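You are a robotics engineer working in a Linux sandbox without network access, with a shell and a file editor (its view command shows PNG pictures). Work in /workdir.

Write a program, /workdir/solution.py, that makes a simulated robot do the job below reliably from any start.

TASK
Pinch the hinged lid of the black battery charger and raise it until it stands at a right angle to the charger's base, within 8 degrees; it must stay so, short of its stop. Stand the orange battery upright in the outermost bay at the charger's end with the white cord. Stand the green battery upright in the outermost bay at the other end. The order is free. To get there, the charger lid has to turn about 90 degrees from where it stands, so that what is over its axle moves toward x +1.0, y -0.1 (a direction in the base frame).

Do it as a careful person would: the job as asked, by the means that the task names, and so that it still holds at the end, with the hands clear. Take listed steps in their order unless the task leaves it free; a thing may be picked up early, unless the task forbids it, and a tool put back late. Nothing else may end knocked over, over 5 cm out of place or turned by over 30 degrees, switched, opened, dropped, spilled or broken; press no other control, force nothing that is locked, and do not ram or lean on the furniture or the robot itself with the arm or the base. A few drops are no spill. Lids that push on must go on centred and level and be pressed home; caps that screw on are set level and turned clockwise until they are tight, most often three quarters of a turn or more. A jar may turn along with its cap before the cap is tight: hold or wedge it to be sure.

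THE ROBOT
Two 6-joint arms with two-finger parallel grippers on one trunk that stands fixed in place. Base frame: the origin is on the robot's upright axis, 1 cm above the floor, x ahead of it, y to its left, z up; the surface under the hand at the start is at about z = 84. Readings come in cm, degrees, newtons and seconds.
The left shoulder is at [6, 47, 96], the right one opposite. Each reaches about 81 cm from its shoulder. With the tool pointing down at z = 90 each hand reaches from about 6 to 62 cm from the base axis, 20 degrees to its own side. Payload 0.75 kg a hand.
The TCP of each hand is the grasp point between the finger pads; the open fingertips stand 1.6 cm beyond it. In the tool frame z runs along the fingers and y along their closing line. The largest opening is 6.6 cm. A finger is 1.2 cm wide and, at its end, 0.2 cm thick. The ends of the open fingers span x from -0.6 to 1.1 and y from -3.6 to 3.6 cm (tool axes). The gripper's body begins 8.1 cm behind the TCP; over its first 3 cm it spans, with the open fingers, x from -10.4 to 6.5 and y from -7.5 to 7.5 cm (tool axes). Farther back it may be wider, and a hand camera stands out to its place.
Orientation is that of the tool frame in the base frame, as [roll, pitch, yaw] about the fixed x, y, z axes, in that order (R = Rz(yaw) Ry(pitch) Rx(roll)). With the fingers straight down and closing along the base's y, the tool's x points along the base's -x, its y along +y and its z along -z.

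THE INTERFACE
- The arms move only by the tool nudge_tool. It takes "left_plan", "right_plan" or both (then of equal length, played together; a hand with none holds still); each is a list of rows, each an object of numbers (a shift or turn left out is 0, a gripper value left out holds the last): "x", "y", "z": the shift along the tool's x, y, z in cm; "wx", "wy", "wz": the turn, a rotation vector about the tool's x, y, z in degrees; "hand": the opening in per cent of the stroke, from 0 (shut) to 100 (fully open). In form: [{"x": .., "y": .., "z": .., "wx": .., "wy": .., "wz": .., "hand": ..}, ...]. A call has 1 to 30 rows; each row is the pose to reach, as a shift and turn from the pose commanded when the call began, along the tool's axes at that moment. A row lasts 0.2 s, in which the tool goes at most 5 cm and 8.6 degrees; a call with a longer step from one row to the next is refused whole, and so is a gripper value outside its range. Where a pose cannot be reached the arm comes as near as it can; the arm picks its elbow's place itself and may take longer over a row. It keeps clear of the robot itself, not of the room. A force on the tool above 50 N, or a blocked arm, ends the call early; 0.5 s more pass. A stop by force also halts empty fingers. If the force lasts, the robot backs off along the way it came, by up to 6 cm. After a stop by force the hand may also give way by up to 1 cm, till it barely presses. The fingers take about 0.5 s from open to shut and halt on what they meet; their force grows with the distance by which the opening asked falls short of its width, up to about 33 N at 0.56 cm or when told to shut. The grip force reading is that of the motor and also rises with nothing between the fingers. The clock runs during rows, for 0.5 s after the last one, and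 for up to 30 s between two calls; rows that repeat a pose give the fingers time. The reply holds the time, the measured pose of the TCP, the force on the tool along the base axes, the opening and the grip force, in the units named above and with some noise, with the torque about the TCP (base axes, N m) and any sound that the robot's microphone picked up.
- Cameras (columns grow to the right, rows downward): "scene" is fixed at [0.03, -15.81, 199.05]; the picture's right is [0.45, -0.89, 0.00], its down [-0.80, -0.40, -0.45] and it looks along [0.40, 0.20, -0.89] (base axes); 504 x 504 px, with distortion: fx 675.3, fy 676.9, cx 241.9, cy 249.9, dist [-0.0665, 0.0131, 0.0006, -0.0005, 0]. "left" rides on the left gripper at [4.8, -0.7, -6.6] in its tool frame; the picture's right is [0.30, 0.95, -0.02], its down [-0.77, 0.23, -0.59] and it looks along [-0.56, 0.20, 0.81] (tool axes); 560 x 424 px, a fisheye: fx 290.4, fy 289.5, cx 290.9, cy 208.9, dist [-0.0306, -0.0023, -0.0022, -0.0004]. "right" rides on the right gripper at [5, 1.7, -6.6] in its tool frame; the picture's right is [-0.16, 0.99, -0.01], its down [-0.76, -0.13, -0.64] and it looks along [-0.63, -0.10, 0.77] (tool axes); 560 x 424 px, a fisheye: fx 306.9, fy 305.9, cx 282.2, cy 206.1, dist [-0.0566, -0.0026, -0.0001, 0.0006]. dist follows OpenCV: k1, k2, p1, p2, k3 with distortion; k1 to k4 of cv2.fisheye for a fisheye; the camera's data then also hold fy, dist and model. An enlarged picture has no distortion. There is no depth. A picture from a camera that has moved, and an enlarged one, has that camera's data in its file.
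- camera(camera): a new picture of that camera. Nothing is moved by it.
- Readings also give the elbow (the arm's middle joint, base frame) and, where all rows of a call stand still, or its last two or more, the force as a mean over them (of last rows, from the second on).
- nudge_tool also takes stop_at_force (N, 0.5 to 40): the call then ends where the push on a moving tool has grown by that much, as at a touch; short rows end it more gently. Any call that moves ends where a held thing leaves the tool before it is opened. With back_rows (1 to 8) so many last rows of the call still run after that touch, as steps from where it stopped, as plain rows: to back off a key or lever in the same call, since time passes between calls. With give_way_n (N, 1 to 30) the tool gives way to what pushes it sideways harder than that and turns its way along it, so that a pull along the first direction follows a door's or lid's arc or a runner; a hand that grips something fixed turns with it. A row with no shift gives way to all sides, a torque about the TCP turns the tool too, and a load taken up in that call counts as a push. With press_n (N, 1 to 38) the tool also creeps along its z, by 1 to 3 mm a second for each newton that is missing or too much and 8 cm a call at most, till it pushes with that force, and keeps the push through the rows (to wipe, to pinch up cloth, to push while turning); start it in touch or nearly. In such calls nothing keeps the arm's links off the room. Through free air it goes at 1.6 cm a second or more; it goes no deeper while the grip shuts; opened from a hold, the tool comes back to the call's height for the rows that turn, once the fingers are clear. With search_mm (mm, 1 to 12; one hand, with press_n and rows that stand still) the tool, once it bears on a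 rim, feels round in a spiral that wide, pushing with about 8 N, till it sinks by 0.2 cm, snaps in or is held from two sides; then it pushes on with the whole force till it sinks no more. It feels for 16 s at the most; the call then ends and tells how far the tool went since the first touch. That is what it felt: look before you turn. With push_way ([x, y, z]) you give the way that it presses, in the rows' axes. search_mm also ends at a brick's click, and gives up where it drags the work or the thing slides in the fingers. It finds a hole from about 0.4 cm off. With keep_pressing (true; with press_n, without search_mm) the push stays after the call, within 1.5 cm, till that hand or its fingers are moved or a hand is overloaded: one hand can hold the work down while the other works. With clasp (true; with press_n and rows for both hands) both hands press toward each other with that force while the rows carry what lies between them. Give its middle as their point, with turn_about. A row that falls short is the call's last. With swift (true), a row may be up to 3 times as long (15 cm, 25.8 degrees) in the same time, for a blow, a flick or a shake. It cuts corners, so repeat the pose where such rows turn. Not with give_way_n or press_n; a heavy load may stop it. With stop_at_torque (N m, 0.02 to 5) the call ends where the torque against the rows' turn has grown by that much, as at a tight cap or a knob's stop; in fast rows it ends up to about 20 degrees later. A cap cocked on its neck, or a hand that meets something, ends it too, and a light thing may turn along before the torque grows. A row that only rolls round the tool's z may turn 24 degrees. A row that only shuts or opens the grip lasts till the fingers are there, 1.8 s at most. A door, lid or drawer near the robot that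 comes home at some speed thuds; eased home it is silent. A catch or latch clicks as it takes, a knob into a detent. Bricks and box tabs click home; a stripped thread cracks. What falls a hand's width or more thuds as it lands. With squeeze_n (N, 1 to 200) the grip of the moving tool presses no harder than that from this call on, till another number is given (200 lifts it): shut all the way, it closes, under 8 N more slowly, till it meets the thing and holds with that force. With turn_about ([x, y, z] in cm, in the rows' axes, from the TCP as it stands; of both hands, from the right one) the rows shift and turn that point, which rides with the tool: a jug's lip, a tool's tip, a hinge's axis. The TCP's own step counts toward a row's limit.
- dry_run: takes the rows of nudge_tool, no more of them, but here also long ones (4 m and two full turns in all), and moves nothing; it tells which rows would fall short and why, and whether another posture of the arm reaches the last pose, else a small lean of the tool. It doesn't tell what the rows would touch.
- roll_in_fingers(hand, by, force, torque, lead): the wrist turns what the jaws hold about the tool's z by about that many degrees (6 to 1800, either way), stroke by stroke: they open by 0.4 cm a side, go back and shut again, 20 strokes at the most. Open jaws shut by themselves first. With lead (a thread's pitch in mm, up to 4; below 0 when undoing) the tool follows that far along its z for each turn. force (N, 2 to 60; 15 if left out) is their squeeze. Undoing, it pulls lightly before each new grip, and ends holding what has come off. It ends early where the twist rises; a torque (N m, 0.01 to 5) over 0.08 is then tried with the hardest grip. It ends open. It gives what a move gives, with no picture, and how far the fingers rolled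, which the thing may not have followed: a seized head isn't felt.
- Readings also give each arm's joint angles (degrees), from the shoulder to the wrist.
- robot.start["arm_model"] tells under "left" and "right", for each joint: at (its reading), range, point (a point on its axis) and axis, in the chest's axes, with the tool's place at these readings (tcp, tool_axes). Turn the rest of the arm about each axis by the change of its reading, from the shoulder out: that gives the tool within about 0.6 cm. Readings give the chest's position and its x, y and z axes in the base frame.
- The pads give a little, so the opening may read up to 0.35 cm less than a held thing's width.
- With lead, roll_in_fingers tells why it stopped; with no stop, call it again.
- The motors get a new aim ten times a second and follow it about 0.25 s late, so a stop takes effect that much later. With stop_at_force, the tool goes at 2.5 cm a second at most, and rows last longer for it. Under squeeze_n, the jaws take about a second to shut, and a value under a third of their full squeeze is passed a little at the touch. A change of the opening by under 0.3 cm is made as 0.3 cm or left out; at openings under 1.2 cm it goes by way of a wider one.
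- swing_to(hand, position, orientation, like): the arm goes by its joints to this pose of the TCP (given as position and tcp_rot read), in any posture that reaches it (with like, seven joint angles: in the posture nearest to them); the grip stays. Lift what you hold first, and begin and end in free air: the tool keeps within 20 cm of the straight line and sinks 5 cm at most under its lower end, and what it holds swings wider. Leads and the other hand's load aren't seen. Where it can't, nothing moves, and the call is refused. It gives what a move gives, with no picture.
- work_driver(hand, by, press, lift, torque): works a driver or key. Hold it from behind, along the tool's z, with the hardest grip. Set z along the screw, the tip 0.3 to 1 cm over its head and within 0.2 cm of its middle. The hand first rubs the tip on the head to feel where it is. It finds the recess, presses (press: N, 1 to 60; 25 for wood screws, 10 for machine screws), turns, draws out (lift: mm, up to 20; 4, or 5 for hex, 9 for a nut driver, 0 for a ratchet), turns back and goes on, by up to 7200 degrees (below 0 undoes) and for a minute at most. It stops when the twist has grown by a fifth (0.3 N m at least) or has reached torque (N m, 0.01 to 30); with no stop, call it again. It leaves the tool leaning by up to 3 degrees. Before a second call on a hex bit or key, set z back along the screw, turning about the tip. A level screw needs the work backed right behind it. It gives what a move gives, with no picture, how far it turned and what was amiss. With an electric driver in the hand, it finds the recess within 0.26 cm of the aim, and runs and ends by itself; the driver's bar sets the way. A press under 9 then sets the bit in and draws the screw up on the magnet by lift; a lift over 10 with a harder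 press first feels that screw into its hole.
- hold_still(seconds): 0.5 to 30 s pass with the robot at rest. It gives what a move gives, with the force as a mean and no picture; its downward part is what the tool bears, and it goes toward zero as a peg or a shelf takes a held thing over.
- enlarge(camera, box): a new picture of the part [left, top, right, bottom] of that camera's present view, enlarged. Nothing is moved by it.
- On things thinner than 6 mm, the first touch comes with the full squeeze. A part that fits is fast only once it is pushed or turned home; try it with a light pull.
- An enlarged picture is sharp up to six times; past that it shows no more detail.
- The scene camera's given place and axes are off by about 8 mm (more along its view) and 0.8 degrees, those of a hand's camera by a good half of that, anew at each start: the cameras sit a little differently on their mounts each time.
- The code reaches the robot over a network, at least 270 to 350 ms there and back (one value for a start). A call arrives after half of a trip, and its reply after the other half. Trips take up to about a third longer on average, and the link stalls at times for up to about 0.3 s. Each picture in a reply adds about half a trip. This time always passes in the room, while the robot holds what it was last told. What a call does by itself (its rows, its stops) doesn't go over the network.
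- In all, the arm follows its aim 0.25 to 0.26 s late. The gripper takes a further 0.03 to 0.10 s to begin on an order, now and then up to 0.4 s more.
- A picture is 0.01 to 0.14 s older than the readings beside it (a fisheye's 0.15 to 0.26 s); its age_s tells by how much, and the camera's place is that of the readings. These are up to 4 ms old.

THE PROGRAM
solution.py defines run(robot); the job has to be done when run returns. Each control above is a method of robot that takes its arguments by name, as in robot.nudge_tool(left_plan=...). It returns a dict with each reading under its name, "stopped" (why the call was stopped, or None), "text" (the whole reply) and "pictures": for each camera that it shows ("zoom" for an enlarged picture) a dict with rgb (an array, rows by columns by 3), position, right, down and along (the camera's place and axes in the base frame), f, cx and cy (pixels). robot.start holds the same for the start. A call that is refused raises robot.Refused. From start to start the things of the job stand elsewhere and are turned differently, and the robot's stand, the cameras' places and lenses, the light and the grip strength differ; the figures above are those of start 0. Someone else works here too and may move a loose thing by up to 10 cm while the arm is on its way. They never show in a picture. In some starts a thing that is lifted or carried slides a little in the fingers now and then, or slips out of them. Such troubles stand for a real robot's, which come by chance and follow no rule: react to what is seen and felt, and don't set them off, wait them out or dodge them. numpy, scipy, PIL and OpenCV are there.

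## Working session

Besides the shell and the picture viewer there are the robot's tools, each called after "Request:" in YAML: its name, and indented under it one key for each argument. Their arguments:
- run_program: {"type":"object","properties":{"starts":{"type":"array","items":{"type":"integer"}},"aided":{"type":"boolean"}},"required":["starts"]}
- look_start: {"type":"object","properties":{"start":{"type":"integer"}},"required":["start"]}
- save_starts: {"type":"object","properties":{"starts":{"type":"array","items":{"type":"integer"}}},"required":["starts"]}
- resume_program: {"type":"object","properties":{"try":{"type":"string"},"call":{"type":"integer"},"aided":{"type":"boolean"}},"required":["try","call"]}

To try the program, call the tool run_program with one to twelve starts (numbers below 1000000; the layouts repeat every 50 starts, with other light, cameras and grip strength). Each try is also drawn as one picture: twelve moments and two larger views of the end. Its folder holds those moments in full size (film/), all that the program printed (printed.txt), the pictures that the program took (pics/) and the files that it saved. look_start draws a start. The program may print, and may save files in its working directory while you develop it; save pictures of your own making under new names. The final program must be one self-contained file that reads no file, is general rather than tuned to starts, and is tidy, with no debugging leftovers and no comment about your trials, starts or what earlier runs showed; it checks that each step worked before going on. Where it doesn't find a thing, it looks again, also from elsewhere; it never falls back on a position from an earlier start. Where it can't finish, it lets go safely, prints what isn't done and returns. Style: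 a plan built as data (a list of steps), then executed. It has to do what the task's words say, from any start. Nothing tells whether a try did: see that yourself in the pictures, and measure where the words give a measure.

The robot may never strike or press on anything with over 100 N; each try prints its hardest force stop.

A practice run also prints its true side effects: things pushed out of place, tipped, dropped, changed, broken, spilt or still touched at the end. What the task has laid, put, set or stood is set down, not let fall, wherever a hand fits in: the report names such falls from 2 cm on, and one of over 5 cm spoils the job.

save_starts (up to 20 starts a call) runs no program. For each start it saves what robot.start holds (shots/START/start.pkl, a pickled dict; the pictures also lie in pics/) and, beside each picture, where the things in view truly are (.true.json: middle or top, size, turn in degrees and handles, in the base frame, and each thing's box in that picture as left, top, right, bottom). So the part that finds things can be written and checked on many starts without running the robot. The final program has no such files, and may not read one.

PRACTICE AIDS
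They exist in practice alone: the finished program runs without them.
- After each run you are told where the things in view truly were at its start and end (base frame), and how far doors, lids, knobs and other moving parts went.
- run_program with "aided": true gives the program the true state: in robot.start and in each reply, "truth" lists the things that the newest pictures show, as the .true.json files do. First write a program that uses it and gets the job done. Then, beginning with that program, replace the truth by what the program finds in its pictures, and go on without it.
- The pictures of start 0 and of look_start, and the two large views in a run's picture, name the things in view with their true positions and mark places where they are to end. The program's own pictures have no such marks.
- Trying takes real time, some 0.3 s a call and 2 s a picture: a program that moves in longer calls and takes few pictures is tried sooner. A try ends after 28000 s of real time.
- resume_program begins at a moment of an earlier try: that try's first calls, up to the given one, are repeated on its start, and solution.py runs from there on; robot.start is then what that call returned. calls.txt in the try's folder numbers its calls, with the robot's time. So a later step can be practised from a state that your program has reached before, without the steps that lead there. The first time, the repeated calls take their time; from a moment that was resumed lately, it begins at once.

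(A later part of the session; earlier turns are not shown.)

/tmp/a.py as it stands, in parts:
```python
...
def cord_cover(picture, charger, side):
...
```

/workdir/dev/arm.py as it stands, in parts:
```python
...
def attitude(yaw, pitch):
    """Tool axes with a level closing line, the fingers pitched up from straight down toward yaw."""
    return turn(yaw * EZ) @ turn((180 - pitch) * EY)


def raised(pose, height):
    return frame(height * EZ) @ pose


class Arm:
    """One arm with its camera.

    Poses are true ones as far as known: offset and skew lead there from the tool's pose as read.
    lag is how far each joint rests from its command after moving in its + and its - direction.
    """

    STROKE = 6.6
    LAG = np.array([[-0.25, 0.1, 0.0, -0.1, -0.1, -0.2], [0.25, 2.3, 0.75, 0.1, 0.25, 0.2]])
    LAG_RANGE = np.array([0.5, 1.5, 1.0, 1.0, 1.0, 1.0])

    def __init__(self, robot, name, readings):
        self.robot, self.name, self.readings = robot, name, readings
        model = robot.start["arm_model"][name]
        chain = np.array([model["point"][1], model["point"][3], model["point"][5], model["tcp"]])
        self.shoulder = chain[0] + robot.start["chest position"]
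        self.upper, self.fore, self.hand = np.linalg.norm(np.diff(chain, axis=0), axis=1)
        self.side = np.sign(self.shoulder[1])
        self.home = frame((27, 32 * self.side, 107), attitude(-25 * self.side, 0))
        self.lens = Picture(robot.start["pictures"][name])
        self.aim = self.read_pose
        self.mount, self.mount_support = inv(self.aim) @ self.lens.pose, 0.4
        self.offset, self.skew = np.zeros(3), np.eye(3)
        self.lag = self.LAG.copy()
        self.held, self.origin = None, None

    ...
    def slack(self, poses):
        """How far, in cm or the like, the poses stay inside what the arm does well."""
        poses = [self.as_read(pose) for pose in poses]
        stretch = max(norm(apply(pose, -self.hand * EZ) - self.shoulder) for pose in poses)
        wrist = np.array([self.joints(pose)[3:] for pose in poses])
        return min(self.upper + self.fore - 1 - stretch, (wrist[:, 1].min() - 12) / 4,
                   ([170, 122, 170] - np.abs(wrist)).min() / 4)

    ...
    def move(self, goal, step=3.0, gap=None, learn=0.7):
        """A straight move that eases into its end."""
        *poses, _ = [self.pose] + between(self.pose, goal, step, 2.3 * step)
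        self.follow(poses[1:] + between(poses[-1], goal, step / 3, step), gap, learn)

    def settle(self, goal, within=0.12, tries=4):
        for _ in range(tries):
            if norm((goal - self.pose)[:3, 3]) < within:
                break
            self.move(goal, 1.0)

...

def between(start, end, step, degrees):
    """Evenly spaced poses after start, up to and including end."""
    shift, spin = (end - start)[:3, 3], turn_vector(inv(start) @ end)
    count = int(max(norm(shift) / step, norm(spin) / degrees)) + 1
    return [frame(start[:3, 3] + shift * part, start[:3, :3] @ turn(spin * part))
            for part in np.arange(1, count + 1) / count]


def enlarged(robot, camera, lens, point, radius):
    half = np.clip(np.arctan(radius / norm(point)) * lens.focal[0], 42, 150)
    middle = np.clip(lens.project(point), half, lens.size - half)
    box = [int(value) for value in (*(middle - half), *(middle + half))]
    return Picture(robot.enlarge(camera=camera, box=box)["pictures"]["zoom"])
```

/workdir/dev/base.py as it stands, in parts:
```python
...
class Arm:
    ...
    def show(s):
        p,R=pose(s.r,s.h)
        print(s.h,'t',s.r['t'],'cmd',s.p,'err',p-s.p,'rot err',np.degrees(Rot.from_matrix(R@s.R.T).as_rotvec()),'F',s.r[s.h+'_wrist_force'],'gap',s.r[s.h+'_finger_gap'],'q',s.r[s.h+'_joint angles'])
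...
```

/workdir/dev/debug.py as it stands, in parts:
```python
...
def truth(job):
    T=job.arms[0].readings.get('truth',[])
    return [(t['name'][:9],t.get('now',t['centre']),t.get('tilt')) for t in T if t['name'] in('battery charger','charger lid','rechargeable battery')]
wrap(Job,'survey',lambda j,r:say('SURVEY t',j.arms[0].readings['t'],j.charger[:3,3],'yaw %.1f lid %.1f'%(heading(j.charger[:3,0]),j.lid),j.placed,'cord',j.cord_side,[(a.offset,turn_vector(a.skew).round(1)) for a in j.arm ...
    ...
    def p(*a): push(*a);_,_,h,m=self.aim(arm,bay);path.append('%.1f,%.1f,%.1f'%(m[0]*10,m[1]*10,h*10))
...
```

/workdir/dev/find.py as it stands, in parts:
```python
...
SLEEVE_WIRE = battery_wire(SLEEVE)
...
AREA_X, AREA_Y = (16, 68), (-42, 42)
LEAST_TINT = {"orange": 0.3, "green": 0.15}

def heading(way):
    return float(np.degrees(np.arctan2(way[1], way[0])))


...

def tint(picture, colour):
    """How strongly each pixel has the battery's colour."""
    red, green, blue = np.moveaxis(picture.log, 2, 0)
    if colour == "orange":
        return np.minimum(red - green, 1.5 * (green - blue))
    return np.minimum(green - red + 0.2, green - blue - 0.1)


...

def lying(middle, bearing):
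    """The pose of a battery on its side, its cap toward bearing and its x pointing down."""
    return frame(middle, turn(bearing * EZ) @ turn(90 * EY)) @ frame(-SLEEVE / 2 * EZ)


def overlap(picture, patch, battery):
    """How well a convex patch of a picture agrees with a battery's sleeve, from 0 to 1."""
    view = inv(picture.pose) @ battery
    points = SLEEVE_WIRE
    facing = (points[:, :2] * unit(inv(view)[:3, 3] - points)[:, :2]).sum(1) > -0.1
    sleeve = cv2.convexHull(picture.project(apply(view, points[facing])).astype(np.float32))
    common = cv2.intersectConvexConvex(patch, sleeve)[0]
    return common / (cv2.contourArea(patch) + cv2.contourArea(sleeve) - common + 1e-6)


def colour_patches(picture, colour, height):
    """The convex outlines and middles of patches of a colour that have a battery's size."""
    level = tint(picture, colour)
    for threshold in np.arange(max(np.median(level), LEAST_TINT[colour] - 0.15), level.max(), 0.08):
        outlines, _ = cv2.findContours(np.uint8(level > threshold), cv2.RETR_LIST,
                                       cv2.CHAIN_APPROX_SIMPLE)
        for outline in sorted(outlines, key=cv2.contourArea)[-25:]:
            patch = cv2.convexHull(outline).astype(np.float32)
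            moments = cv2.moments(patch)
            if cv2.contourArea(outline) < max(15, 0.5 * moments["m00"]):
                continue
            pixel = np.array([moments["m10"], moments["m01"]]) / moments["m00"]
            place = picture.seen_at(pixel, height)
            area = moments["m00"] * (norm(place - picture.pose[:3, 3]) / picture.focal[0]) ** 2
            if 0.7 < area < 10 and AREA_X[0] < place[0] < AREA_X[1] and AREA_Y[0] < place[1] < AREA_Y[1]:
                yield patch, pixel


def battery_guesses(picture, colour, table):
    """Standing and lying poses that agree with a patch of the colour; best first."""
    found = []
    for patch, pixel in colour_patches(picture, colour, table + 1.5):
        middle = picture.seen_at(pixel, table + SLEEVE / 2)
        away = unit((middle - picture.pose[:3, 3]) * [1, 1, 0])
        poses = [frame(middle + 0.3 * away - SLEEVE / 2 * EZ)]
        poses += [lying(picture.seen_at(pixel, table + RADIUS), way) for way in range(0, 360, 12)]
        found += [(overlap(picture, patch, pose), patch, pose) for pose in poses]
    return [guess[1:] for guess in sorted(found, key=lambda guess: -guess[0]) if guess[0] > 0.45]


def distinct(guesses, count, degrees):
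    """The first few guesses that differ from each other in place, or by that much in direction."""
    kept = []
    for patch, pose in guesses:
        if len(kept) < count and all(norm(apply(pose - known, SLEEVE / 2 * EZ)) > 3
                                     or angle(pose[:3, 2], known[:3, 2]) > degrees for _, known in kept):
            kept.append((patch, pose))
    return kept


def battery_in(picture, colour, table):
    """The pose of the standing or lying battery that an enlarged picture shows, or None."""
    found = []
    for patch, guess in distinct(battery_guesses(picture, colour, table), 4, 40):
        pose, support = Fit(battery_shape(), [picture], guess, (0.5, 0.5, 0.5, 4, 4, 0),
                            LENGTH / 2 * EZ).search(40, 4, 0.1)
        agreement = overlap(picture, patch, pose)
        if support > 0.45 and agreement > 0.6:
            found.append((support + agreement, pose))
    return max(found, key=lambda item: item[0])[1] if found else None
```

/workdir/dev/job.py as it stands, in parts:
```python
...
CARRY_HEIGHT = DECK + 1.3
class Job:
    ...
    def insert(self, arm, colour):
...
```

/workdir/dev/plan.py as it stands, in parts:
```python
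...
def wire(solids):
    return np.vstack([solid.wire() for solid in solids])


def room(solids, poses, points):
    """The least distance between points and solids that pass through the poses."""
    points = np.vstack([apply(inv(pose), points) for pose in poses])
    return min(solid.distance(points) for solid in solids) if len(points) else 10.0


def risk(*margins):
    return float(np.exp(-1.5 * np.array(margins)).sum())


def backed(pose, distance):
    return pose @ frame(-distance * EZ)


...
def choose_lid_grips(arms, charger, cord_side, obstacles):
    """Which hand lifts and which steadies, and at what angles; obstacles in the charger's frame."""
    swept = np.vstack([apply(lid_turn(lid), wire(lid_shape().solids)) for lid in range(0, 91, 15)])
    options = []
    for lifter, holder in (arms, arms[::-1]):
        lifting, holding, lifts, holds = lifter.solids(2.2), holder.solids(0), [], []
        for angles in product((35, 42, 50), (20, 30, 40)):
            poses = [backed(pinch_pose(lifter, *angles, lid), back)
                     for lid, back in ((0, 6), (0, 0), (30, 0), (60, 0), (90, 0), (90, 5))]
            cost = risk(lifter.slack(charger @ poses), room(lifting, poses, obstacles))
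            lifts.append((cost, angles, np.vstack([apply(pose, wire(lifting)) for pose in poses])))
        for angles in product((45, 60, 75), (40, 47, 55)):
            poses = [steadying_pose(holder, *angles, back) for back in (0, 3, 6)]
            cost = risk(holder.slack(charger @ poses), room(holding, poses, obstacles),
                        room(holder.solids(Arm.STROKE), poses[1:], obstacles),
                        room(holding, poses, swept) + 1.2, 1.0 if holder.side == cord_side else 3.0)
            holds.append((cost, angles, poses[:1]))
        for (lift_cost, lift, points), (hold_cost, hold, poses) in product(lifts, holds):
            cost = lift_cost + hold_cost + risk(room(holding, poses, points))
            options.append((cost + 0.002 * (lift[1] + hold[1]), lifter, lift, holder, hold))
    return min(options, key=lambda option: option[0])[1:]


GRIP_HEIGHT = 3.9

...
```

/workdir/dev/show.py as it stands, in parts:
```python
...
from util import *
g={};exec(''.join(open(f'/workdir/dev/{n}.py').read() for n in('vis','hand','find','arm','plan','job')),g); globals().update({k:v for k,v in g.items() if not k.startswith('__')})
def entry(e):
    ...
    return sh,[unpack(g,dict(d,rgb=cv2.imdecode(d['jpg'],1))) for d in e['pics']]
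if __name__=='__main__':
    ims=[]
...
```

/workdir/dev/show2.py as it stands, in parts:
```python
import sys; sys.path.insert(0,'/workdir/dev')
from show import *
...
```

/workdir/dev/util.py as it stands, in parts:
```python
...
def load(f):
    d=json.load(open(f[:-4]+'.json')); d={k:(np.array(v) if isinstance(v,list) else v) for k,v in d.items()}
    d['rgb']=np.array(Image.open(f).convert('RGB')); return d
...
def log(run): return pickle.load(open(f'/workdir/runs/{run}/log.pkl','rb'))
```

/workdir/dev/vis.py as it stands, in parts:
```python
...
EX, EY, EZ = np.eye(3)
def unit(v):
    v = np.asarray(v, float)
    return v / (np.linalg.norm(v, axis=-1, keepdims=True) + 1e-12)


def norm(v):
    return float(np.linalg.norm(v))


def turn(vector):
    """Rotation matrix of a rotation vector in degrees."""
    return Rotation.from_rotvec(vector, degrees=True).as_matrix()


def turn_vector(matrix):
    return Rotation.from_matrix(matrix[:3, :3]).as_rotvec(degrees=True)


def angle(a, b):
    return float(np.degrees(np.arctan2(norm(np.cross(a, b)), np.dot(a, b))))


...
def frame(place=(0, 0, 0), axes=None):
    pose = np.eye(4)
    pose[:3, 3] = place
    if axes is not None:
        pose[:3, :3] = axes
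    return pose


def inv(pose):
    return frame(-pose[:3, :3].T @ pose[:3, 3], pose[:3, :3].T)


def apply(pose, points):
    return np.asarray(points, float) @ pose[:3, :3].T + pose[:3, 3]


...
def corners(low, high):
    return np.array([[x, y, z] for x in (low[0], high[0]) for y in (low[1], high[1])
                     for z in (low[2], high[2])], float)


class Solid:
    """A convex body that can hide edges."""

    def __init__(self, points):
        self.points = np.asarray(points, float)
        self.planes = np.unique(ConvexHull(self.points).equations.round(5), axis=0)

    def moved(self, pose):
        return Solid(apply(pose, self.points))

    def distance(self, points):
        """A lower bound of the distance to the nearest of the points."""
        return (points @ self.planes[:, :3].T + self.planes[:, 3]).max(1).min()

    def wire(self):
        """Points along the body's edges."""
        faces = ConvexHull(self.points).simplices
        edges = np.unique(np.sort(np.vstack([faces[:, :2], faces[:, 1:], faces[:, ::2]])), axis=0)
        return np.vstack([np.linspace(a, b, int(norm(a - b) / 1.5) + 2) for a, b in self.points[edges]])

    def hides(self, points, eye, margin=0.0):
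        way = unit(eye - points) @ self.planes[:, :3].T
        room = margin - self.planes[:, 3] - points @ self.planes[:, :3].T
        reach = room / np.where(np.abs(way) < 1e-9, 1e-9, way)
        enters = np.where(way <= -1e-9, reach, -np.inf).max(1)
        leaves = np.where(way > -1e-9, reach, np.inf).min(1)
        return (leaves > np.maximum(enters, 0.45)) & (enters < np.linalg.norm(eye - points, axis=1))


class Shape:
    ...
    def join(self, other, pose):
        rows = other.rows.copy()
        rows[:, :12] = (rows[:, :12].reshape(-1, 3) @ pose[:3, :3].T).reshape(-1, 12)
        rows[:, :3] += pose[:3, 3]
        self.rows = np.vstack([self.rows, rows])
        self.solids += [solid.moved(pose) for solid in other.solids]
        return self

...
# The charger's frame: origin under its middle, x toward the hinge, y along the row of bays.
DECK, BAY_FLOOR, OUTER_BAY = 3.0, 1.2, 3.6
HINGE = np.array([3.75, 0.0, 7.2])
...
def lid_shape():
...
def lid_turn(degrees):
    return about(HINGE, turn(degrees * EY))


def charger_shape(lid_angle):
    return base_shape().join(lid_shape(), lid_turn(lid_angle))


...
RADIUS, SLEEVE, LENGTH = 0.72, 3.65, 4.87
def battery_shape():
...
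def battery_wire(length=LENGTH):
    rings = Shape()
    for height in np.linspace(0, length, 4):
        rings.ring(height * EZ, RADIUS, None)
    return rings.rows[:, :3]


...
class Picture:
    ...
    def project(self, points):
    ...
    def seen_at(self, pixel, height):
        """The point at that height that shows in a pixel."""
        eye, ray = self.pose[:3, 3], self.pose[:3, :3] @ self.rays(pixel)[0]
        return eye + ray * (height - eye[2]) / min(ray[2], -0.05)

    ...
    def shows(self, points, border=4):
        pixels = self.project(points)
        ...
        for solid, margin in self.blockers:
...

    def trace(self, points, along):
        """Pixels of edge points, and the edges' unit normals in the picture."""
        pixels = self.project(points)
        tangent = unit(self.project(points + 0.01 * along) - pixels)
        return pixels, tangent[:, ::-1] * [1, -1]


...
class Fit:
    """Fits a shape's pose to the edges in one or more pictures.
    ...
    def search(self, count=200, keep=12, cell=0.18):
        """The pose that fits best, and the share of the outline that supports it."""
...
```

```bash
cd /workdir/dev && cp -r . ../dev_v1 && python3 - <<'E'
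def sub(f,a,b):
    s=open(f).read(); assert s.count(a)==1,(f,a,s.count(a)); open(f,'w').write(s.replace(a,b))
def cut(f,a,b,new):
    s=open(f).read(); i=s.index(a); j=s.index(b,i) if b else len(s); open(f,'w').write(s[:i]+new+s[j:])
# ---- vis
sub('vis.py','DECK, BAY_FLOOR, OUTER_BAY = 3.0, 1.2, 3.6','DECK, BAY_FLOOR, BAYS = 3.0, 1.2, (-3.6, -1.2, 1.2, 3.6)')
sub('vis.py','''class Solid:
''','''def grid(low, high, spacing):
    return np.array(list(product(*(np.arange(a, b + 0.01, spacing) for a, b in zip(low, high)))))


class Solid:
''')
sub('vis.py','''    def trace(self, points, along):
''','''    def values(self, image, pose, points):
        """What an image made from the picture holds at those points of a thing that show."""
        points = apply(inv(self.pose) @ pose, points)
        columns, rows = self.project(points[self.shows(points)]).round().astype(int).T
        return image[rows, columns] if len(rows) else np.zeros(1)

    def trace(self, points, along):
''')
# ---- find
sub('find.py','LEAST_TINT = {"orange": 0.3, "green": 0.15}','TINT_LIMITS = {"orange": (0.42, 0.56), "green": (0.18, 0.35)}')
cut('find.py','def tint(','def lying(','''def cord_cover(picture, charger, side):
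    """How much white lies across one black end face of the charger."""
    face = grid((-1, 5.5 * side, 1.5), (3.4, 5.5 * side, 2.7), 0.1)
    white = picture.values(picture.log.min(2), charger, face)
    return float(np.clip(2 * (white - np.percentile(white, 35) - 0.3), 0, 1).mean())


def tint(picture, colour):
    """How strongly each pixel has the battery's colour."""
    red, green, blue = np.moveaxis(picture.log, 2, 0)
    if colour == "orange":
        return np.minimum(red - green, 1.5 * (green - blue))
    return np.minimum(green - red + 0.2, green - blue - 0.1)


def least_tint(pictures, charger, colour):
    """The tint that a sleeve needs to stand out from the table."""
    front = grid((-10, -6, 0), (-5, 6, 0), 0.5)
    table = max(np.median(picture.values(tint(picture, colour), charger, front)) for picture in pictures)
    return float(np.clip(table + 0.15, *TINT_LIMITS[colour]))


def sleeve_tint(picture, battery, colour):
    """The tint seen where a battery at that pose has its sleeve."""
    eye = heading(apply(inv(battery), picture.pose[:3, 3]))
    line = grid((RADIUS, 0, 0.3), (RADIUS, 0, SLEEVE - 0.3), 0.2)
    level = tint(picture, colour)
    return max(np.median(picture.values(level, battery, line @ turn((eye + aside) * EZ).T))
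               for aside in (-33, 0, 33))


''')
sub('find.py','LEAST_TINT[colour] - 0.15','TINT_LIMITS[colour][0] - 0.18')
sub('find.py','''    points = SLEEVE_WIRE
    facing = (points[:, :2] * unit(inv(view)[:3, 3] - points)[:, :2]).sum(1) > -0.1
    sleeve = cv2.convexHull(picture.project(apply(view, points[facing])).astype(np.float32))
''','''    facing = (SLEEVE_WIRE[:, :2] * unit(inv(view)[:3, 3] - SLEEVE_WIRE)[:, :2]).sum(1) > -0.1
    sleeve = cv2.convexHull(picture.project(apply(view, SLEEVE_WIRE[facing])).astype(np.float32))
''')
sub('find.py','''def overlap(''','''def stands(battery):
    return battery[2, 2] > 0.7


def at_rest(battery):
    """A battery's measured pose, made exactly upright or level about its sleeve's end."""
    axes = np.eye(3) if stands(battery) else lying(0 * EZ, heading(battery[:3, 2]))[:3, :3]
    return frame(apply(battery, SLEEVE * EZ), axes) @ frame(-SLEEVE * EZ)


def overlap(''')
cut('find.py','def battery_guesses(','def distinct(','''def resting_places(picture, pixel, charger, height):
    """The points at that height over the table or the charger's deck that show in a pixel."""
    low, high = (picture.seen_at(pixel, charger[2, 3] + floor + height) for floor in (0, DECK))
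    return [low, high] if (abs(apply(inv(charger), high)[:2]) < (4.3, 6.0)).all() else [low]


def battery_guesses(picture, colour, charger):
    """Standing and lying poses that agree with a patch of the colour; best first."""
    found = []
    for patch, pixel in colour_patches(picture, colour, charger[2, 3] + 1.5):
        poses = [frame(middle + 0.3 * unit((middle - picture.pose[:3, 3]) * [1, 1, 0]) - SLEEVE / 2 * EZ)
                 for middle in resting_places(picture, pixel, charger, SLEEVE / 2)]
        poses += [lying(middle, bearing) for middle in resting_places(picture, pixel, charger, RADIUS)
                  for bearing in range(0, 360, 12)]
        found += [(overlap(picture, patch, pose), patch, pose) for pose in poses]
    return [guess[1:] for guess in sorted(found, key=lambda guess: -guess[0]) if guess[0] > 0.45]


''')
cut('find.py','def battery_in(',None,'''def batteries_in(picture, colour, charger, least):
    """Scores from 0 to 1 and poses of what may be the battery in an enlarged picture."""
    for patch, guess in distinct(battery_guesses(picture, colour, charger), 6, 40):
        pose, support = Fit(battery_shape(), [picture], guess, (0.4, 0.4, 0.4, 4, 4, 0),
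                            LENGTH / 2 * EZ).search(40, 4, 0.1)
        agreement = overlap(picture, patch, pose)
        if support > 0.42 and agreement > 0.6 and sleeve_tint(picture, pose, colour) > least:
            yield (support + agreement) / 2, at_rest(pose)
''')
# ---- arm
sub('arm.py','self.held, self.origin = None, None','self.held, self.trail = None, []')
sub('arm.py','[170, 122, 170]','[170, 122, 158]')
sub('arm.py','''    lag is how far each joint rests from its command after moving in its + and its - direction.
''','''    lag is how far each joint rests from its command after moving in its + and its - direction.
    held is a gripped battery's pose in the tool frame, and trail the way it has been carried.
''')
sub('arm.py','''    def settle(self''','''    def carry(self, poses):
        for pose in poses:
            self.move(pose, 1.3)
            self.trail.append(self.read_pose)

    def settle(self''')
sub('arm.py','''def enlarged(''','''def through(poses, step, degrees):
    """The poses with others filled in between them."""
    return poses[:1] + [pose for pair in zip(poses, poses[1:]) for pose in between(*pair, step, degrees)]


def enlarged(''')
# ---- plan
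cut('plan.py','GRIP_HEIGHT = 3.9',None,'''GRIP_HEIGHT, CARRY_HEIGHT, HOVER = 3.3, 2.5, 1.2
GRIP_POINT = frame(GRIP_HEIGHT * EZ)
FINGERTIP = np.array([[0.8, 0, 1.65], [-0.13, 0, 1.6]])
BATTERY = Solid(battery_wire())

# One move of a battery: the tool's pose in the battery's frame, the width between the fingers,
# the tool's poses on the way, and whether that way ends upright in front of the bay.
Transfer = namedtuple("Transfer", "cost arm grip width way to_bay")


def cheapest(options):
    return min(options, key=lambda option: option[0])


def standing_grip(yaw, pitch):
    return frame(GRIP_HEIGHT * EZ, attitude(yaw, pitch)) @ frame((-0.2, 0, -0.75))


def lying_grip(axes, along):
    """The tool holding a lying battery, its fingertips just clear of what the battery lies on."""
    deepest = ((FINGERTIP - 0.25 * EX) @ axes[0]).max()
    return frame(along * EZ, axes) @ frame((-0.25, 0, (RADIUS - 0.1 - deepest) / axes[0, 2]))


class TransferPlanner:
    """Chooses how to bring a battery to its bay, among obstacles given as points."""

    def __init__(self, arms, charger, bay, obstacles):
        self.arms, self.charger, self.bay, self.obstacles = arms, charger, bay, obstacles
        self.table = charger[2, 3]
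        self.puts = {(arm, pitch): self.best_grip(arm, bay, pitch, 2.4)
                     for arm, pitch in product(arms, (22, 30, 38, 46, 59, 65))}

    def strain(self, arm, poses):
        return risk(arm.slack(through(poses, 6, 15)))

    def crowding(self, arm, gap, poses):
        solids = arm.solids(gap)
        body = np.vstack([solid.points for solid in solids[2:]])
        lowest = min(apply(pose, body)[:, 2].min() for pose in poses)
        return risk(room(solids, poses, self.obstacles) + 0.5, lowest - self.table - 1.2)

    def grip_cost(self, arm, gap, tool):
        poses = [backed(tool, 4), tool, raised(tool, 3)]
        return risk(arm.slack(poses)) + self.crowding(arm, gap, poses)

    def best_grip(self, arm, battery, pitch, gap):
        """The best way round for a hand to hold an upright battery: its cost and its yaw."""
        ahead = heading(-apply(inv(battery), arm.shoulder))
        return cheapest((self.grip_cost(arm, gap, battery @ standing_grip(ahead + aside, pitch))
                         + (aside / 100) ** 2, ahead + aside) for aside in range(-45, 46, 9))

    def route(self, start, end):
        """The battery's poses on a way round the obstacles."""
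        options = []
        for detour in grid((-8, -8, 0), (8, 8, 0), 4):
            via = frame(detour) @ partway(start, end, 0.5)
            poses = through([start, via, end], 1, 15)
            options.append((risk(*(room([BATTERY], [pose], self.obstacles) for pose in poses))
                            + (norm((via - start)[:, 3]) + norm((end - via)[:, 3])) / 50, via))
        return [start, cheapest(options)[1], end]

    def to_bay(self, start, yaw):
        """From where the battery hangs upright to the front of its bay, and up over the deck."""
        front = self.bay @ frame((-7.5, 0, DECK + HOVER - BAY_FLOOR), turn(yaw * EZ))
        return [start, raised(front, (start - front)[2, 3]), front]

    def finished(self, cost, arm, grip, poses):
        poses = poses[:-3] + self.route(*poses[-3:-1]) + poses[-1:]
        return Transfer(cost, arm, grip, 2 * RADIUS, [pose @ grip for pose in poses], True)

    def lifting(self, battery):
        """Ways to take a standing battery to the bay."""
        floor = battery[2, 3] - self.table
        start = raised(battery, DECK + HOVER - floor if floor > 0.8 else CARRY_HEIGHT)
        for arm, pitch in product(self.arms, (22, 30, 38, 46)):
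            (pick_cost, pick), (put_cost, put) = self.best_grip(arm, battery, pitch, 4), self.puts[arm, pitch]
            reach = norm(battery[:3, 3] - arm.shoulder) + norm(self.bay[:3, 3] - arm.shoulder)
            yield (pick_cost + put_cost + ((pitch - 33) / 60) ** 2 + reach / 100,
                   arm, standing_grip(pick, pitch), self.to_bay(start, put - pick))

    def uprighting(self, battery):
        """Ways to take a lying battery, turn it upright in the air, and bring it to the bay."""
        point, bearing = (battery @ GRIP_POINT)[:3, 3], heading(battery[:3, 2])
        for arm, pitch in product(self.arms, (59, 65)):
            put_cost, put = self.puts[arm, pitch]
            yaw, grip = heading(self.bay[:3, 0]) + put, lying_grip(attitude(0, pitch), GRIP_HEIGHT)
            *poses, upright = (
                frame(point + rise * EZ, turn(way * EZ) @ turn(tilt * EY)) @ inv(GRIP_POINT)
                for rise, way, tilt in ((1.5, bearing, 90), (4, bearing, 55), (4, yaw, 55), (5, yaw, 0)))
            poses += self.to_bay(upright, put)
            tools = [pose @ grip for pose in [battery] + poses]
            yield (put_cost + self.strain(arm, tools) + self.crowding(arm, 3, through(tools[:5], 9, 30)),
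                   arm, grip, poses)

    def relaying(self, battery):
        """The best way to lay a lying battery elsewhere, so that it can be turned upright there."""
        sides = [(attitude(0, pitch) @ turn(spin * EZ), 2 * RADIUS)
                 for pitch, spin in product((55, 70, 90, 110, 125), (0, 180))]
        ends = [(attitude(lean, 90) @ turn(spin * EZ), LENGTH)
                for lean, spin in product((-35, -20, 0, 20, 35), (90, -90))]
        grips = []
        for arm, (axes, width) in product(self.arms, sides + ends):
            grip = lying_grip(axes, LENGTH / 2)
            grips.append((self.grip_cost(arm, width + 1.6, battery @ grip) + width / 30, arm, grip, width))
        places = [lying(apply(self.charger, (x, y * side, RADIUS)), bearing) for (x, y), side, bearing
                  in product(((-13, 9), (-11, 18)), (1, -1), range(0, 360, 30))]
        places = [(cheapest(self.uprighting(place))[0], place) for place in places]
        start, options = raised(battery, HOVER), []
        for cost, arm, grip, width in sorted(grips, key=lambda option: option[0])[:4]:
            for place_cost, place in places:
                strain = self.strain(arm, [start @ grip, raised(place, HOVER) @ grip])
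                options.append((cost + place_cost + strain + norm((place - start)[:, 3]) / 100,
                                arm, grip, width, place))
        cost, arm, grip, width, place = cheapest(options)
        poses = self.route(start, raised(place, (start - place)[2, 3])) + [raised(place, 0.1)]
        return Transfer(cost, arm, grip, width, [pose @ grip for pose in poses], False)

    def plan(self, battery):
        if stands(battery):
            return self.finished(*cheapest(self.lifting(battery)))
        direct = cheapest(self.uprighting(battery))
        if direct[0] < min(self.puts[arm, 59][0] for arm in self.arms) + 0.6:
            return self.finished(*direct)
        return self.relaying(battery)
''')
sub('plan.py','    return min(options, key=lambda option: option[0])[1:]\n\n\nGRIP','    return cheapest(options)[1:]\n\n\nGRIP')
sub('plan.py','''def cheapest(options):
    return min(options, key=lambda option: option[0])


''','')
sub('plan.py','''def backed(''','''def cheapest(options):
    return min(options, key=lambda option: option[0])


def backed(''')
cut('arm.py','def between(','def through(','''def partway(start, end, part):
    spin = turn(turn_vector(inv(start) @ end) * part)
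    return frame(start[:3, 3] + (end - start)[:3, 3] * part, start[:3, :3] @ spin)


def between(start, end, step, degrees):
    """Evenly spaced poses after start, up to and including end."""
    count = int(max(norm((end - start)[:, 3]) / step, norm(turn_vector(inv(start) @ end)) / degrees)) + 1
    return [partway(start, end, part) for part in np.arange(1, count + 1) / count]


''')
E
cat > /tmp/p.py <<'E'
import sys,time; sys.path.insert(0,'/workdir/dev')
from util import *
g={};exec(''.join(open(f'/workdir/dev/{n}.py').read() for n in('vis','hand','find','arm','plan')),g); globals().update({k:v for k,v in g.items() if not k.startswith('__')})
class R: pass
def setup(s):
    r=R();r.start=start(s);arms=[Arm(r,n,dict(r.start)) for n in('left','right')]
    T=json.load(open(f'/workdir/shots/{s}/pics/000_scene.true.json'))['things']
    ch=[t for t in T if t['name']=='battery charger'][0];lid=[t for t in T if t['name']=='charger lid'][0]
    C=frame([*ch['centre'][:2],85],turn(heading(np.subtract(lid['pivot'],lid['handles'][0]))*EZ))
    B=sorted([frame([*t['centre'][:2],85]) for t in T if t['name']=='rechargeable battery'],key=lambda b:b[1,3])
    return arms,C,B
def obst(C,others):
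    plug=Solid(corners((1,-7,0),(9,-13,4.5)))
    return np.vstack([apply(C,wire(charger_shape(90).solids+[plug])),apply(C@lid_turn(90),lid_shape().rows[::4,:3])]+[apply(b,battery_wire()) for b in others])
if __name__=='__main__':
  for s in (0,3,10,14,15,21,29,34):
    arms,C,B=setup(s);out=[]
    for k,side in enumerate((-1,1)):
        t=time.time();bay=C@frame((0,3.6*side,1.2));P=TransferPlanner(arms,C,bay,obst(C,[B[1] if k==0 else C@frame((0,-3.6,1.2))]));T=P.plan(B[k])
        out.append('%s c%.2f p%.0f pick%.0f put%.0f via%s %.1fs'%(T.arm.name,T.cost,angle(T.grip[:3,2],-EZ),heading(T.grip[:3,2]),heading(T.way[-1][:3,2]),(inv(C)@T.way[1]@inv(T.grip))[:2,3].round(0),time.time()-t))
        out.append(str([(a.name[0],p,round(c,2),round(y)) for (a,p),(c,y) in P.puts.items() if p==59]))
    print(s,*out)
  for s in (15,21):
    arms,C,B=setup(s)
    for side in (-1,1):
      bay=C@frame((0,3.6*side,1.2));P=TransferPlanner(arms,C,bay,obst(C,[]));lim=min(P.puts[a,59][0] for a in arms)
      for x,y in ((-7,4),(-12,4),(-8,12),(-14,20)):
        print(s,side,x,y,np.array([min(9,cheapest(P.uprighting(lying(apply(C,(x,y*side,RADIUS)),b)))[0]-lim) for b in range(0,360,30)]).round(1))
E
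python3 /tmp/p.py
```

```text
0 right c1.50 p30 pick36 put52 via[-9. -6.] 0.6s [('l', 59, 0.45, -23), ('r', 59, 0.52, 31)] left c1.42 p30 pick-38 put-33 via[-8. 13.] 0.6s [('l', 59, 0.41, -54), ('r', 59, 0.5, 35)]
3 left c1.36 p30 pick-58 put-40 via[-10.  -2.] 0.7s [('l', 59, 0.41, -33), ('r', 59, 0.46, 35)] left c1.10 p22 pick-41 put-44 via[-11.  12.] 0.7s [('l', 59, 0.37, -64), ('r', 59, 0.45, 38)]
10 right c1.26 p22 pick47 put40 via[-11. -10.] 0.7s [('l', 59, 0.42, -29), ('r', 59, 0.55, 34)] left c1.55 p22 pick-61 put-46 via[-8. 10.] 0.6s [('l', 59, 0.38, -61), ('r', 59, 0.54, 38)]
14 right c1.34 p22 pick39 put43 via[-10.  -6.] 0.7s [('l', 59, 0.42, -31), ('r', 59, 0.53, 36)] left c1.39 p22 pick-62 put-46 via[-9. 10.] 0.6s [('l', 59, 0.38, -61), ('r', 59, 0.54, 40)]
15 right c1.53 p22 pick58 put43 via[-7. -4.] 0.6s [('l', 59, 0.49, -36), ('r', 59, 0.64, 34)] left c1.19 p22 pick-39 put-40 via[-8.  6.] 0.6s [('l', 59, 0.46, -67), ('r', 59, 0.65, 38)]
21 right c1.37 p30 pick30 put30 via[-8. -4.] 0.6s [('l', 59, 0.5, -34), ('r', 59, 0.46, 17)] left c1.58 p38 pick-26 put-53 via[-9.  7.] 0.6s [('l', 59, 0.49, -66), ('r', 59, 0.45, 22)]
29 right c1.33 p22 pick60 put40 via[-9. -6.] 0.6s [('l', 59, 0.58, -29), ('r', 59, 0.45, 34)] left c1.35 p22 pick-52 put-45 via[-9.  4.] 0.6s [('l', 59, 0.54, -60), ('r', 59, 0.44, 38)]
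34 right c1.61 p38 pick28 put58 via[ -9. -11.] 0.6s [('l', 59, 0.44, -28), ('r', 59, 0.41, 32)] left c1.24 p22 pick-29 put-43 via[-9.  6.] 0.7s [('l', 59, 0.41, -59), ('r', 59, 0.39, 36)]
15 -1 -7 4 [9.  9.  2.7 0.6 4.2 0.2 0.2 0.3 9.  0.4 1.  4.7]
15 -1 -12 4 [5.8 1.6 0.1 0.3 1.  0.1 0.1 0.1 9.  0.4 0.2 2. ]
15 -1 -8 12 [1.5 9.  1.7 0.4 0.2 0.2 0.2 0.9 9.  0.3 0.3 0.5]
15 -1 -14 20 [0.3 0.6 0.3 0.2 0.2 0.2 0.2 0.9 9.  0.2 0.3 0.3]
15 1 -7 4 [6.3 4.7 1.1 0.6 9.  0.7 0.9 0.9 0.8 2.6 9.  9. ]
15 1 -12 4 [9.  2.  2.1 2.8 9.  5.6 2.1 1.9 5.7 1.8 2.1 4.1]
15 1 -8 12 [0.6 0.1 0.1 0.1 9.  2.7 0.2 0.2 0.2 0.3 0.6 9. ]
15 1 -14 20 [0.1 0.1 0.1 0.1 9.  4.  0.1 0.1 0.1 0.1 0.1 0.1]
21 -1 -7 4 [9.  9.  9.  9.  9.  0.8 0.7 9.  6.5 0.8 1.8 9. ]
21 -1 -12 4 [9.  9.  9.  9.  0.7 0.1 0.1 9.  9.  0.1 0.1 1.2]
21 -1 -8 12 [9.  9.  9.  2.4 0.1 0.1 0.1 9.  0.8 0.2 0.2 0.5]
21 -1 -14 20 [1.5 1.4 0.8 0.6 0.5 0.5 0.7 9.  1.5 2.  2.2 2. ]
21 1 -7 4 [9 9 9 9 9 9 9 9 9 9 9 9]
21 1 -12 4 [9 9 9 9 9 9 9 9 9 9 9 9]
21 1 -8 12 [9.  4.1 0.4 0.4 9.  9.  0.4 0.4 3.1 9.  9.  9. ]
21 1 -14 20 [0.4 0.4 0.4 0.4 9.  9.  0.4 0.4 0.4 0.4 0.4 0.4]
```

```bash
cd /workdir/dev && cat > ed.py <<'E'
def sub(f,a,b):
    s=open(f).read(); assert s.count(a)==1,(f,a,s.count(a)); open(f,'w').write(s.replace(a,b))
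def cut(f,a,b,new):
    s=open(f).read(); i=s.index(a); j=s.index(b,i) if b else len(s); open(f,'w').write(s[:i]+new+s[j:])
E
python3 - <<'E'
from ed import *
cut('plan.py','class TransferPlanner:',None,'''def outward(arm, pose):
    return heading(pose[:3, 3] - arm.shoulder)


def strain(arm, poses):
    return risk(arm.slack(through(poses, 6, 15)))


class TransferPlanner:
    """Chooses how to bring a battery to its bay, among obstacles that are sets of points."""

    def __init__(self, arms, charger, bay, obstacles):
        self.arms, self.charger, self.obstacles = arms, charger, obstacles
        self.table = charger[2, 3]
        self.bay = frame(bay[:3, 3])
        self.front = frame(apply(bay, (-7.5, 0, DECK + HOVER - BAY_FLOOR)))
        self.steep = []
        for arm, pitch, aside in product(arms, (59, 65), (-32, 32)):
            grip = lying_grip(attitude(0, pitch), GRIP_HEIGHT)
            put = frame(axes=turn((outward(arm, bay) + aside) * EZ)) @ grip
            self.steep.append((self.grip_cost(arm, 2.4, raised(self.bay, 0.6) @ put), arm, grip, aside))

    def crowding(self, arm, gap, poses):
        solids = arm.solids(gap)
        body = np.vstack([solid.points for solid in solids[2:]])
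        lowest = min(apply(pose, body)[:, 2].min() for pose in poses)
        return risk(lowest - self.table - 1.2,
                    *(room(solids, poses, points) + 0.5 for points in self.obstacles))

    def grip_cost(self, arm, gap, tool):
        poses = [backed(tool, 4), tool, raised(tool, 3)]
        return risk(arm.slack(poses)) + self.crowding(arm, gap, poses)

    def best_yaw(self, arm, battery, pitch, gap):
        """The cost and the yaw of the best way round for a hand to hold an upright battery."""
        ahead = outward(arm, battery)
        return cheapest((self.grip_cost(arm, gap, battery @ standing_grip(ahead + aside, pitch))
                         + (aside / 100) ** 2, ahead + aside) for aside in range(-45, 46, 9))

    def route(self, start, end):
        """The battery's poses on a level way round the obstacles, and then up or down to the end."""
        level, options = raised(end, (start - end)[2, 3]), []
        for detour in grid((-8, -8, 0), (8, 8, 0), 4):
            via = frame(detour) @ partway(start, level, 0.5)
            rooms = [room([BATTERY], [pose], np.vstack(self.obstacles))
                     for pose in through([start, via, level], 1, 15)]
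            length = norm((via - start)[:, 3]) + norm((level - via)[:, 3])
            options.append((risk(*rooms) + length / 50, via))
        return [start, cheapest(options)[1], level, end]

    def to_bay(self, cost, arm, grip, poses, yaw):
        poses = poses[:-1] + self.route(poses[-1], self.front @ frame(axes=turn(yaw * EZ)))
        return Transfer(cost, arm, grip, 2 * RADIUS, [pose @ grip for pose in poses], True)

    def liftings(self, battery):
        """Ways to take up a standing battery."""
        floor = battery[2, 3] - self.table
        lifted = raised(battery, DECK + HOVER - floor if floor > 0.8 else CARRY_HEIGHT)
        for arm, pitch in product(self.arms, (22, 30, 38, 46)):
            pick_cost, pick = self.best_yaw(arm, battery, pitch, 4.0)
            put_cost, put = self.best_yaw(arm, raised(self.bay, 0.6), pitch, 2.4)
            grip = standing_grip(pick, pitch)
            reach = norm(battery[:3, 3] - arm.shoulder) + norm(self.bay[:3, 3] - arm.shoulder)
            cost = (pick_cost + put_cost + ((pitch - 33) / 60) ** 2 + reach / 100
                    + strain(arm, [lifted @ grip, self.front @ standing_grip(put, pitch)]))
            yield cost, arm, grip, [lifted], put - pick

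    def uprightings(self, battery):
        """Ways to take up a lying battery and turn it upright in the air."""
        point, bearing = (battery @ GRIP_POINT)[:3, 3], heading(battery[:3, 2])
        for put_cost, arm, grip, aside in self.steep:
            yaw = outward(arm, battery) + aside
            poses = [frame(point + rise * EZ, turn(way * EZ) @ turn(tilt * EY)) @ inv(GRIP_POINT)
                     for rise, way, tilt in ((1.5, bearing, 90), (4, bearing, 50), (4, yaw, 50), (5, yaw, 0))]
            tools = [pose @ grip for pose in [battery] + poses]
            cost = put_cost + strain(arm, tools)
            cost += self.crowding(arm, 3.0, through(tools, 9, 30)) if cost < 3 else 3
            yield cost, arm, grip, poses, outward(arm, self.bay) + aside

    def relaying(self, battery):
        """The best way to lay a lying battery elsewhere, so that it can be turned upright there."""
        sides = [(attitude(0, pitch) @ turn(spin * EZ), 2 * RADIUS)
                 for pitch, spin in product((55, 70, 90, 110, 125), (0, 180))]
        ends = [(attitude(lean, 90) @ turn(spin * EZ), LENGTH)
                for lean, spin in product((-35, -20, 0, 20, 35), (90, -90))]
        grips = []
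        for arm, (axes, width) in product(self.arms, sides + ends):
            grip = lying_grip(axes, LENGTH / 2)
            grips.append((self.grip_cost(arm, width + 1.6, battery @ grip) + width / 30, arm, grip, width))
        places = [lying(apply(self.charger, (-13, y, RADIUS)), bearing)
                  for y, bearing in product((-18, -10, 10, 18), range(0, 360, 30))]
        places = [(cheapest(self.uprightings(place))[0], place) for place in places]
        lifted, options = raised(battery, HOVER), []
        for (cost, arm, grip, width), (place_cost, place) in product(
                sorted(grips, key=lambda option: option[0])[:4], places):
            cost += strain(arm, [lifted @ grip, place @ grip]) + norm((place - lifted)[:, 3]) / 100
            options.append((cost + 2 * place_cost, arm, grip, width, place))
        cost, arm, grip, width, place = cheapest(options)
        return Transfer(cost, arm, grip, width, [pose @ grip for pose in self.route(lifted, place)], False)

    def plan(self, battery):
        if stands(battery):
            return self.to_bay(*cheapest(self.liftings(battery)))
        direct = cheapest(self.uprightings(battery))
        return self.to_bay(*direct) if direct[0] < 0.8 else self.relaying(battery)
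''')
E
python3 - <<'E'
s=open('/tmp/p.py').read()
s=s[:s.index('def obst')]+'''def obst(C,others):
    S=charger_shape(90).solids
    low=[x for x in S if x.points[:,2].max()<3.1];high=[x for x in S if x.points[:,2].max()>3.1]
    return [apply(C,wire(low)),np.vstack([apply(C,wire(high)),apply(C@lid_turn(90),lid_shape().rows[::4,:3])]),apply(C,Solid(corners((1,-7,0),(9,-13,4.5))).wire())]+[apply(b,battery_wire()) for b in others]
if __name__=='__main__':
  for s in (0,3,10,14,15,21,29,34):
    arms,C,B=setup(s);out=[]
    for k,side in enumerate((-1,1)):
        t=time.time();bay=C@frame((0,3.6*side,1.2));P=TransferPlanner(arms,C,bay,obst(C,[B[1] if k==0 else C@frame((0,-3.6,1.2))]));T=P.plan(B[k])
        out.append('%s c%.2f p%.0f pick%.0f put%.0f via%s %.1fs'%(T.arm.name,T.cost,angle(T.grip[:3,2],-EZ),heading(T.grip[:3,2]),heading(T.way[-1][:3,2]),(inv(C)@T.way[1]@inv(T.grip))[:2,3].round(0),time.time()-t))
        out.append(str(np.array([x[0] for x in P.steep]).round(1)))
    print(s,*out)
  for s in (15,21):
    arms,C,B=setup(s)
    for side in (-1,1):
      bay=C@frame((0,3.6*side,1.2));P=TransferPlanner(arms,C,bay,obst(C,[]))
      for x,y in ((-7,4),(-12,4),(-8,12),(-14,20)):
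        print(s,side,x,y,np.array([min(9.,cheapest(P.uprightings(lying(apply(C,(x,y*side,RADIUS)),b)))[0]) for b in range(0,360,30)]).round(1))
      for x,y,z,b in ((-4.5,3,0,90),(-7,3,0,0),(-2,2,3,70),(-1,6.3,0,0)):
        t=time.time();T=P.plan(lying(apply(C,(x,y*side,RADIUS+z)),b+heading(C[:3,0])));e=inv(C)@T.way[-1]@inv(T.grip)
        print('   ',x,y,z,b,T.arm.name,T.to_bay,'c%.2f'%T.cost,T.width,T.grip[:3,2],e[:3,3],round(heading(e[:3,2])),'%.1fs'%(time.time()-t))
'''
open('/tmp/p.py','w').write(s)
E
python3 /tmp/p.py
```

```text
0 right c1.56 p30 pick36 put34 via[-9. -6.] 0.6s [2.5 0.2 1.8 0.4 0.2 0.6 0.5 0.9] left c1.42 p30 pick-38 put-33 via[-8. 13.] 0.6s [0.3 0.2 0.5 0.4 0.2 6.8 0.5 4.7]
3 left c1.33 p30 pick-58 put-31 via[-10.  -2.] 0.6s [5.6 0.2 3.2 0.3 0.2 0.6 0.4 0.9] left c1.15 p30 pick-23 put-26 via[-11.  12.] 0.6s [0.4 0.2 0.5 0.3 0.2 8.  0.4 5.1]
10 right c1.35 p30 pick29 put22 via[-11. -10.] 0.6s [4.7 0.2 2.7 0.3 0.3 0.6 0.6 1. ] left c1.56 p30 pick-61 put-28 via[-8. 10.] 0.6s [0.3 0.2 0.5 0.4 0.2 7.8 0.6 5.2]
14 right c1.42 p30 pick48 put25 via[-10.  -6.] 0.6s [5.2 0.2 3.8 0.3 0.3 0.7 0.6 1.1] left c1.40 p30 pick-62 put-28 via[-9. 10.] 0.6s [0.3 0.2 0.5 0.3 0.2 9.3 0.5 5.8]
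15 right c1.57 p30 pick49 put25 via[-7. -4.] 0.6s [7.1 0.2 4.2 0.5 0.3 0.7 0.8 1.2] left c1.23 p30 pick-57 put-40 via[-8.  6.] 0.6s [0.4 0.2 0.7 0.5 0.2 8.  0.7 5.5]
21 right c1.39 p30 pick30 put30 via[-8. -4.] 0.6s [6.4 0.5 3.8 0.6 0.2 0.4 0.4 0.7] left c1.58 p38 pick-44 put-35 via[-9.  7.] 0.6s [0.4 0.2 0.7 0.5 0.2 2.9 0.4 3.1]
29 right c1.41 p30 pick51 put22 via[-17. -14.] 0.6s [4.8 0.2 3.3 0.7 0.2 0.6 0.4 0.8] left c1.35 p30 pick-52 put-27 via[-9.  4.] 0.6s [0.4 0.2 0.8 0.7 0.2 7.7 0.4 5. ]
34 right c1.72 p30 pick46 put22 via[ -9. -11.] 0.6s [4.2 0.2 2.2 0.4 0.2 0.5 0.4 0.7] left c1.26 p22 pick-29 put-16 via[-9.  6.] 0.6s [0.3 0.2 0.5 0.4 0.2 7.  0.3 4.3]
15 -1 -7 4 [9.  7.3 4.3 1.9 3.3 0.4 0.4 0.5 9.  0.6 1.5 4.8]
15 -1 -12 4 [5.2 1.3 0.4 0.6 1.2 0.3 0.3 0.3 9.  0.5 0.4 1.5]
15 -1 -8 12 [1.4 9.  1.4 0.5 0.3 0.3 0.3 1.7 9.  0.4 0.3 0.5]
15 -1 -14 20 [0.3 0.7 0.4 0.3 0.3 0.3 0.3 2.1 9.  0.4 0.3 0.3]
    -4.5 3 0 90 left False c1.18 4.87 [ 0.82 -0.57  0.  ] [-13.91   8.42   0.72] 60 1.7s
    -7 3 0 0 left False c0.72 1.44 [0.94 0.   0.34] [-13.91   8.42   0.72] 60 1.7s
    -2 2 3 70 right False c1.14 1.44 [0.82 0.   0.57] [-13.91   8.42   0.72] 60 1.7s
    -1 6.3 0 0 left False c1.95 1.44 [0.82 0.   0.57] [-13.91   8.42   0.72] 60 1.7s
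15 1 -7 4 [7.5 3.9 1.2 0.5 9.  1.1 0.3 0.3 0.4 2.2 9.  7. ]
15 1 -12 4 [4.5 0.4 0.3 0.4 9.  0.6 0.3 0.3 0.3 0.7 0.9 1.7]
15 1 -8 12 [0.7 0.3 0.3 0.3 9.  7.5 0.3 0.3 0.3 0.4 0.9 9. ]
15 1 -14 20 [0.3 0.3 0.3 0.3 9.  9.  0.3 0.3 0.3 0.3 0.3 0.3]
    -4.5 3 0 90 left False c1.20 4.87 [ 0.82 -0.57  0.  ] [-13.91   8.42   0.72] 60 1.7s
    -7 3 0 0 left False c0.70 1.44 [0.94 0.   0.34] [-13.91   8.42   0.72] 60 1.7s
    -2 2 3 70 left False c1.23 4.87 [ 0.82 -0.57  0.  ] [-13.91   8.42   0.72] 60 1.7s
    -1 6.3 0 0 left False c1.41 4.87 [ 0.82 -0.57  0.  ] [-13.    11.82   0.72] -90 1.7s
21 -1 -7 4 [9.  9.  9.  9.  9.  1.7 7.  9.  9.  6.6 2.7 9. ]
21 -1 -12 4 [9.  9.  9.  9.  0.7 0.3 0.3 9.  9.  0.3 0.3 1.1]
21 -1 -8 12 [9.  9.  9.  2.1 0.3 0.3 0.3 9.  1.2 0.3 0.3 0.7]
21 -1 -14 20 [0.3 0.6 0.3 0.3 0.3 0.3 0.5 9.  0.5 0.3 0.3 0.3]
    -4.5 3 0 90 right False c1.11 4.87 [ 0.82 -0.57  0.  ] [-11.18 -10.13   0.72] 176 1.6s
    -7 3 0 0 right False c0.66 1.44 [0.94 0.   0.34] [-12.87  -8.18   0.72] -94 1.6s
    -2 2 3 70 right False c1.09 1.44 [0.82 0.   0.57] [-11.49 -11.02   0.72] 146 1.6s
    -1 6.3 0 0 right False c1.82 1.44 [0.82 0.   0.57] [-11.49 -11.02   0.72] 146 1.6s
21 1 -7 4 [9. 9. 9. 9. 9. 9. 9. 9. 9. 9. 9. 9.]
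21 1 -12 4 [9. 9. 9. 9. 9. 9. 9. 9. 9. 9. 9. 9.]
21 1 -8 12 [9.  6.4 0.4 0.5 9.  9.  0.5 0.4 2.6 9.  9.  9. ]
21 1 -14 20 [0.3 0.3 0.3 0.3 9.  9.  0.3 0.3 0.3 0.3 0.5 0.5]
    -4.5 3 0 90 right False c1.15 4.87 [ 0.82 -0.57  0.  ] [-11.18 -10.13   0.72] 176 1.8s
    -7 3 0 0 right False c0.71 1.44 [0.82 0.   0.57] [-13.8   -8.36   0.72] -64 1.8s
    -2 2 3 70 left False c1.41 4.87 [ 0.82 -0.57  0.  ] [-14.02   8.49   0.72] 56 1.8s
    -1 6.3 0 0 left False c1.53 4.87 [ 0.82 -0.57  0.  ] [-14.02   8.49   0.72] 56 1.8s
```

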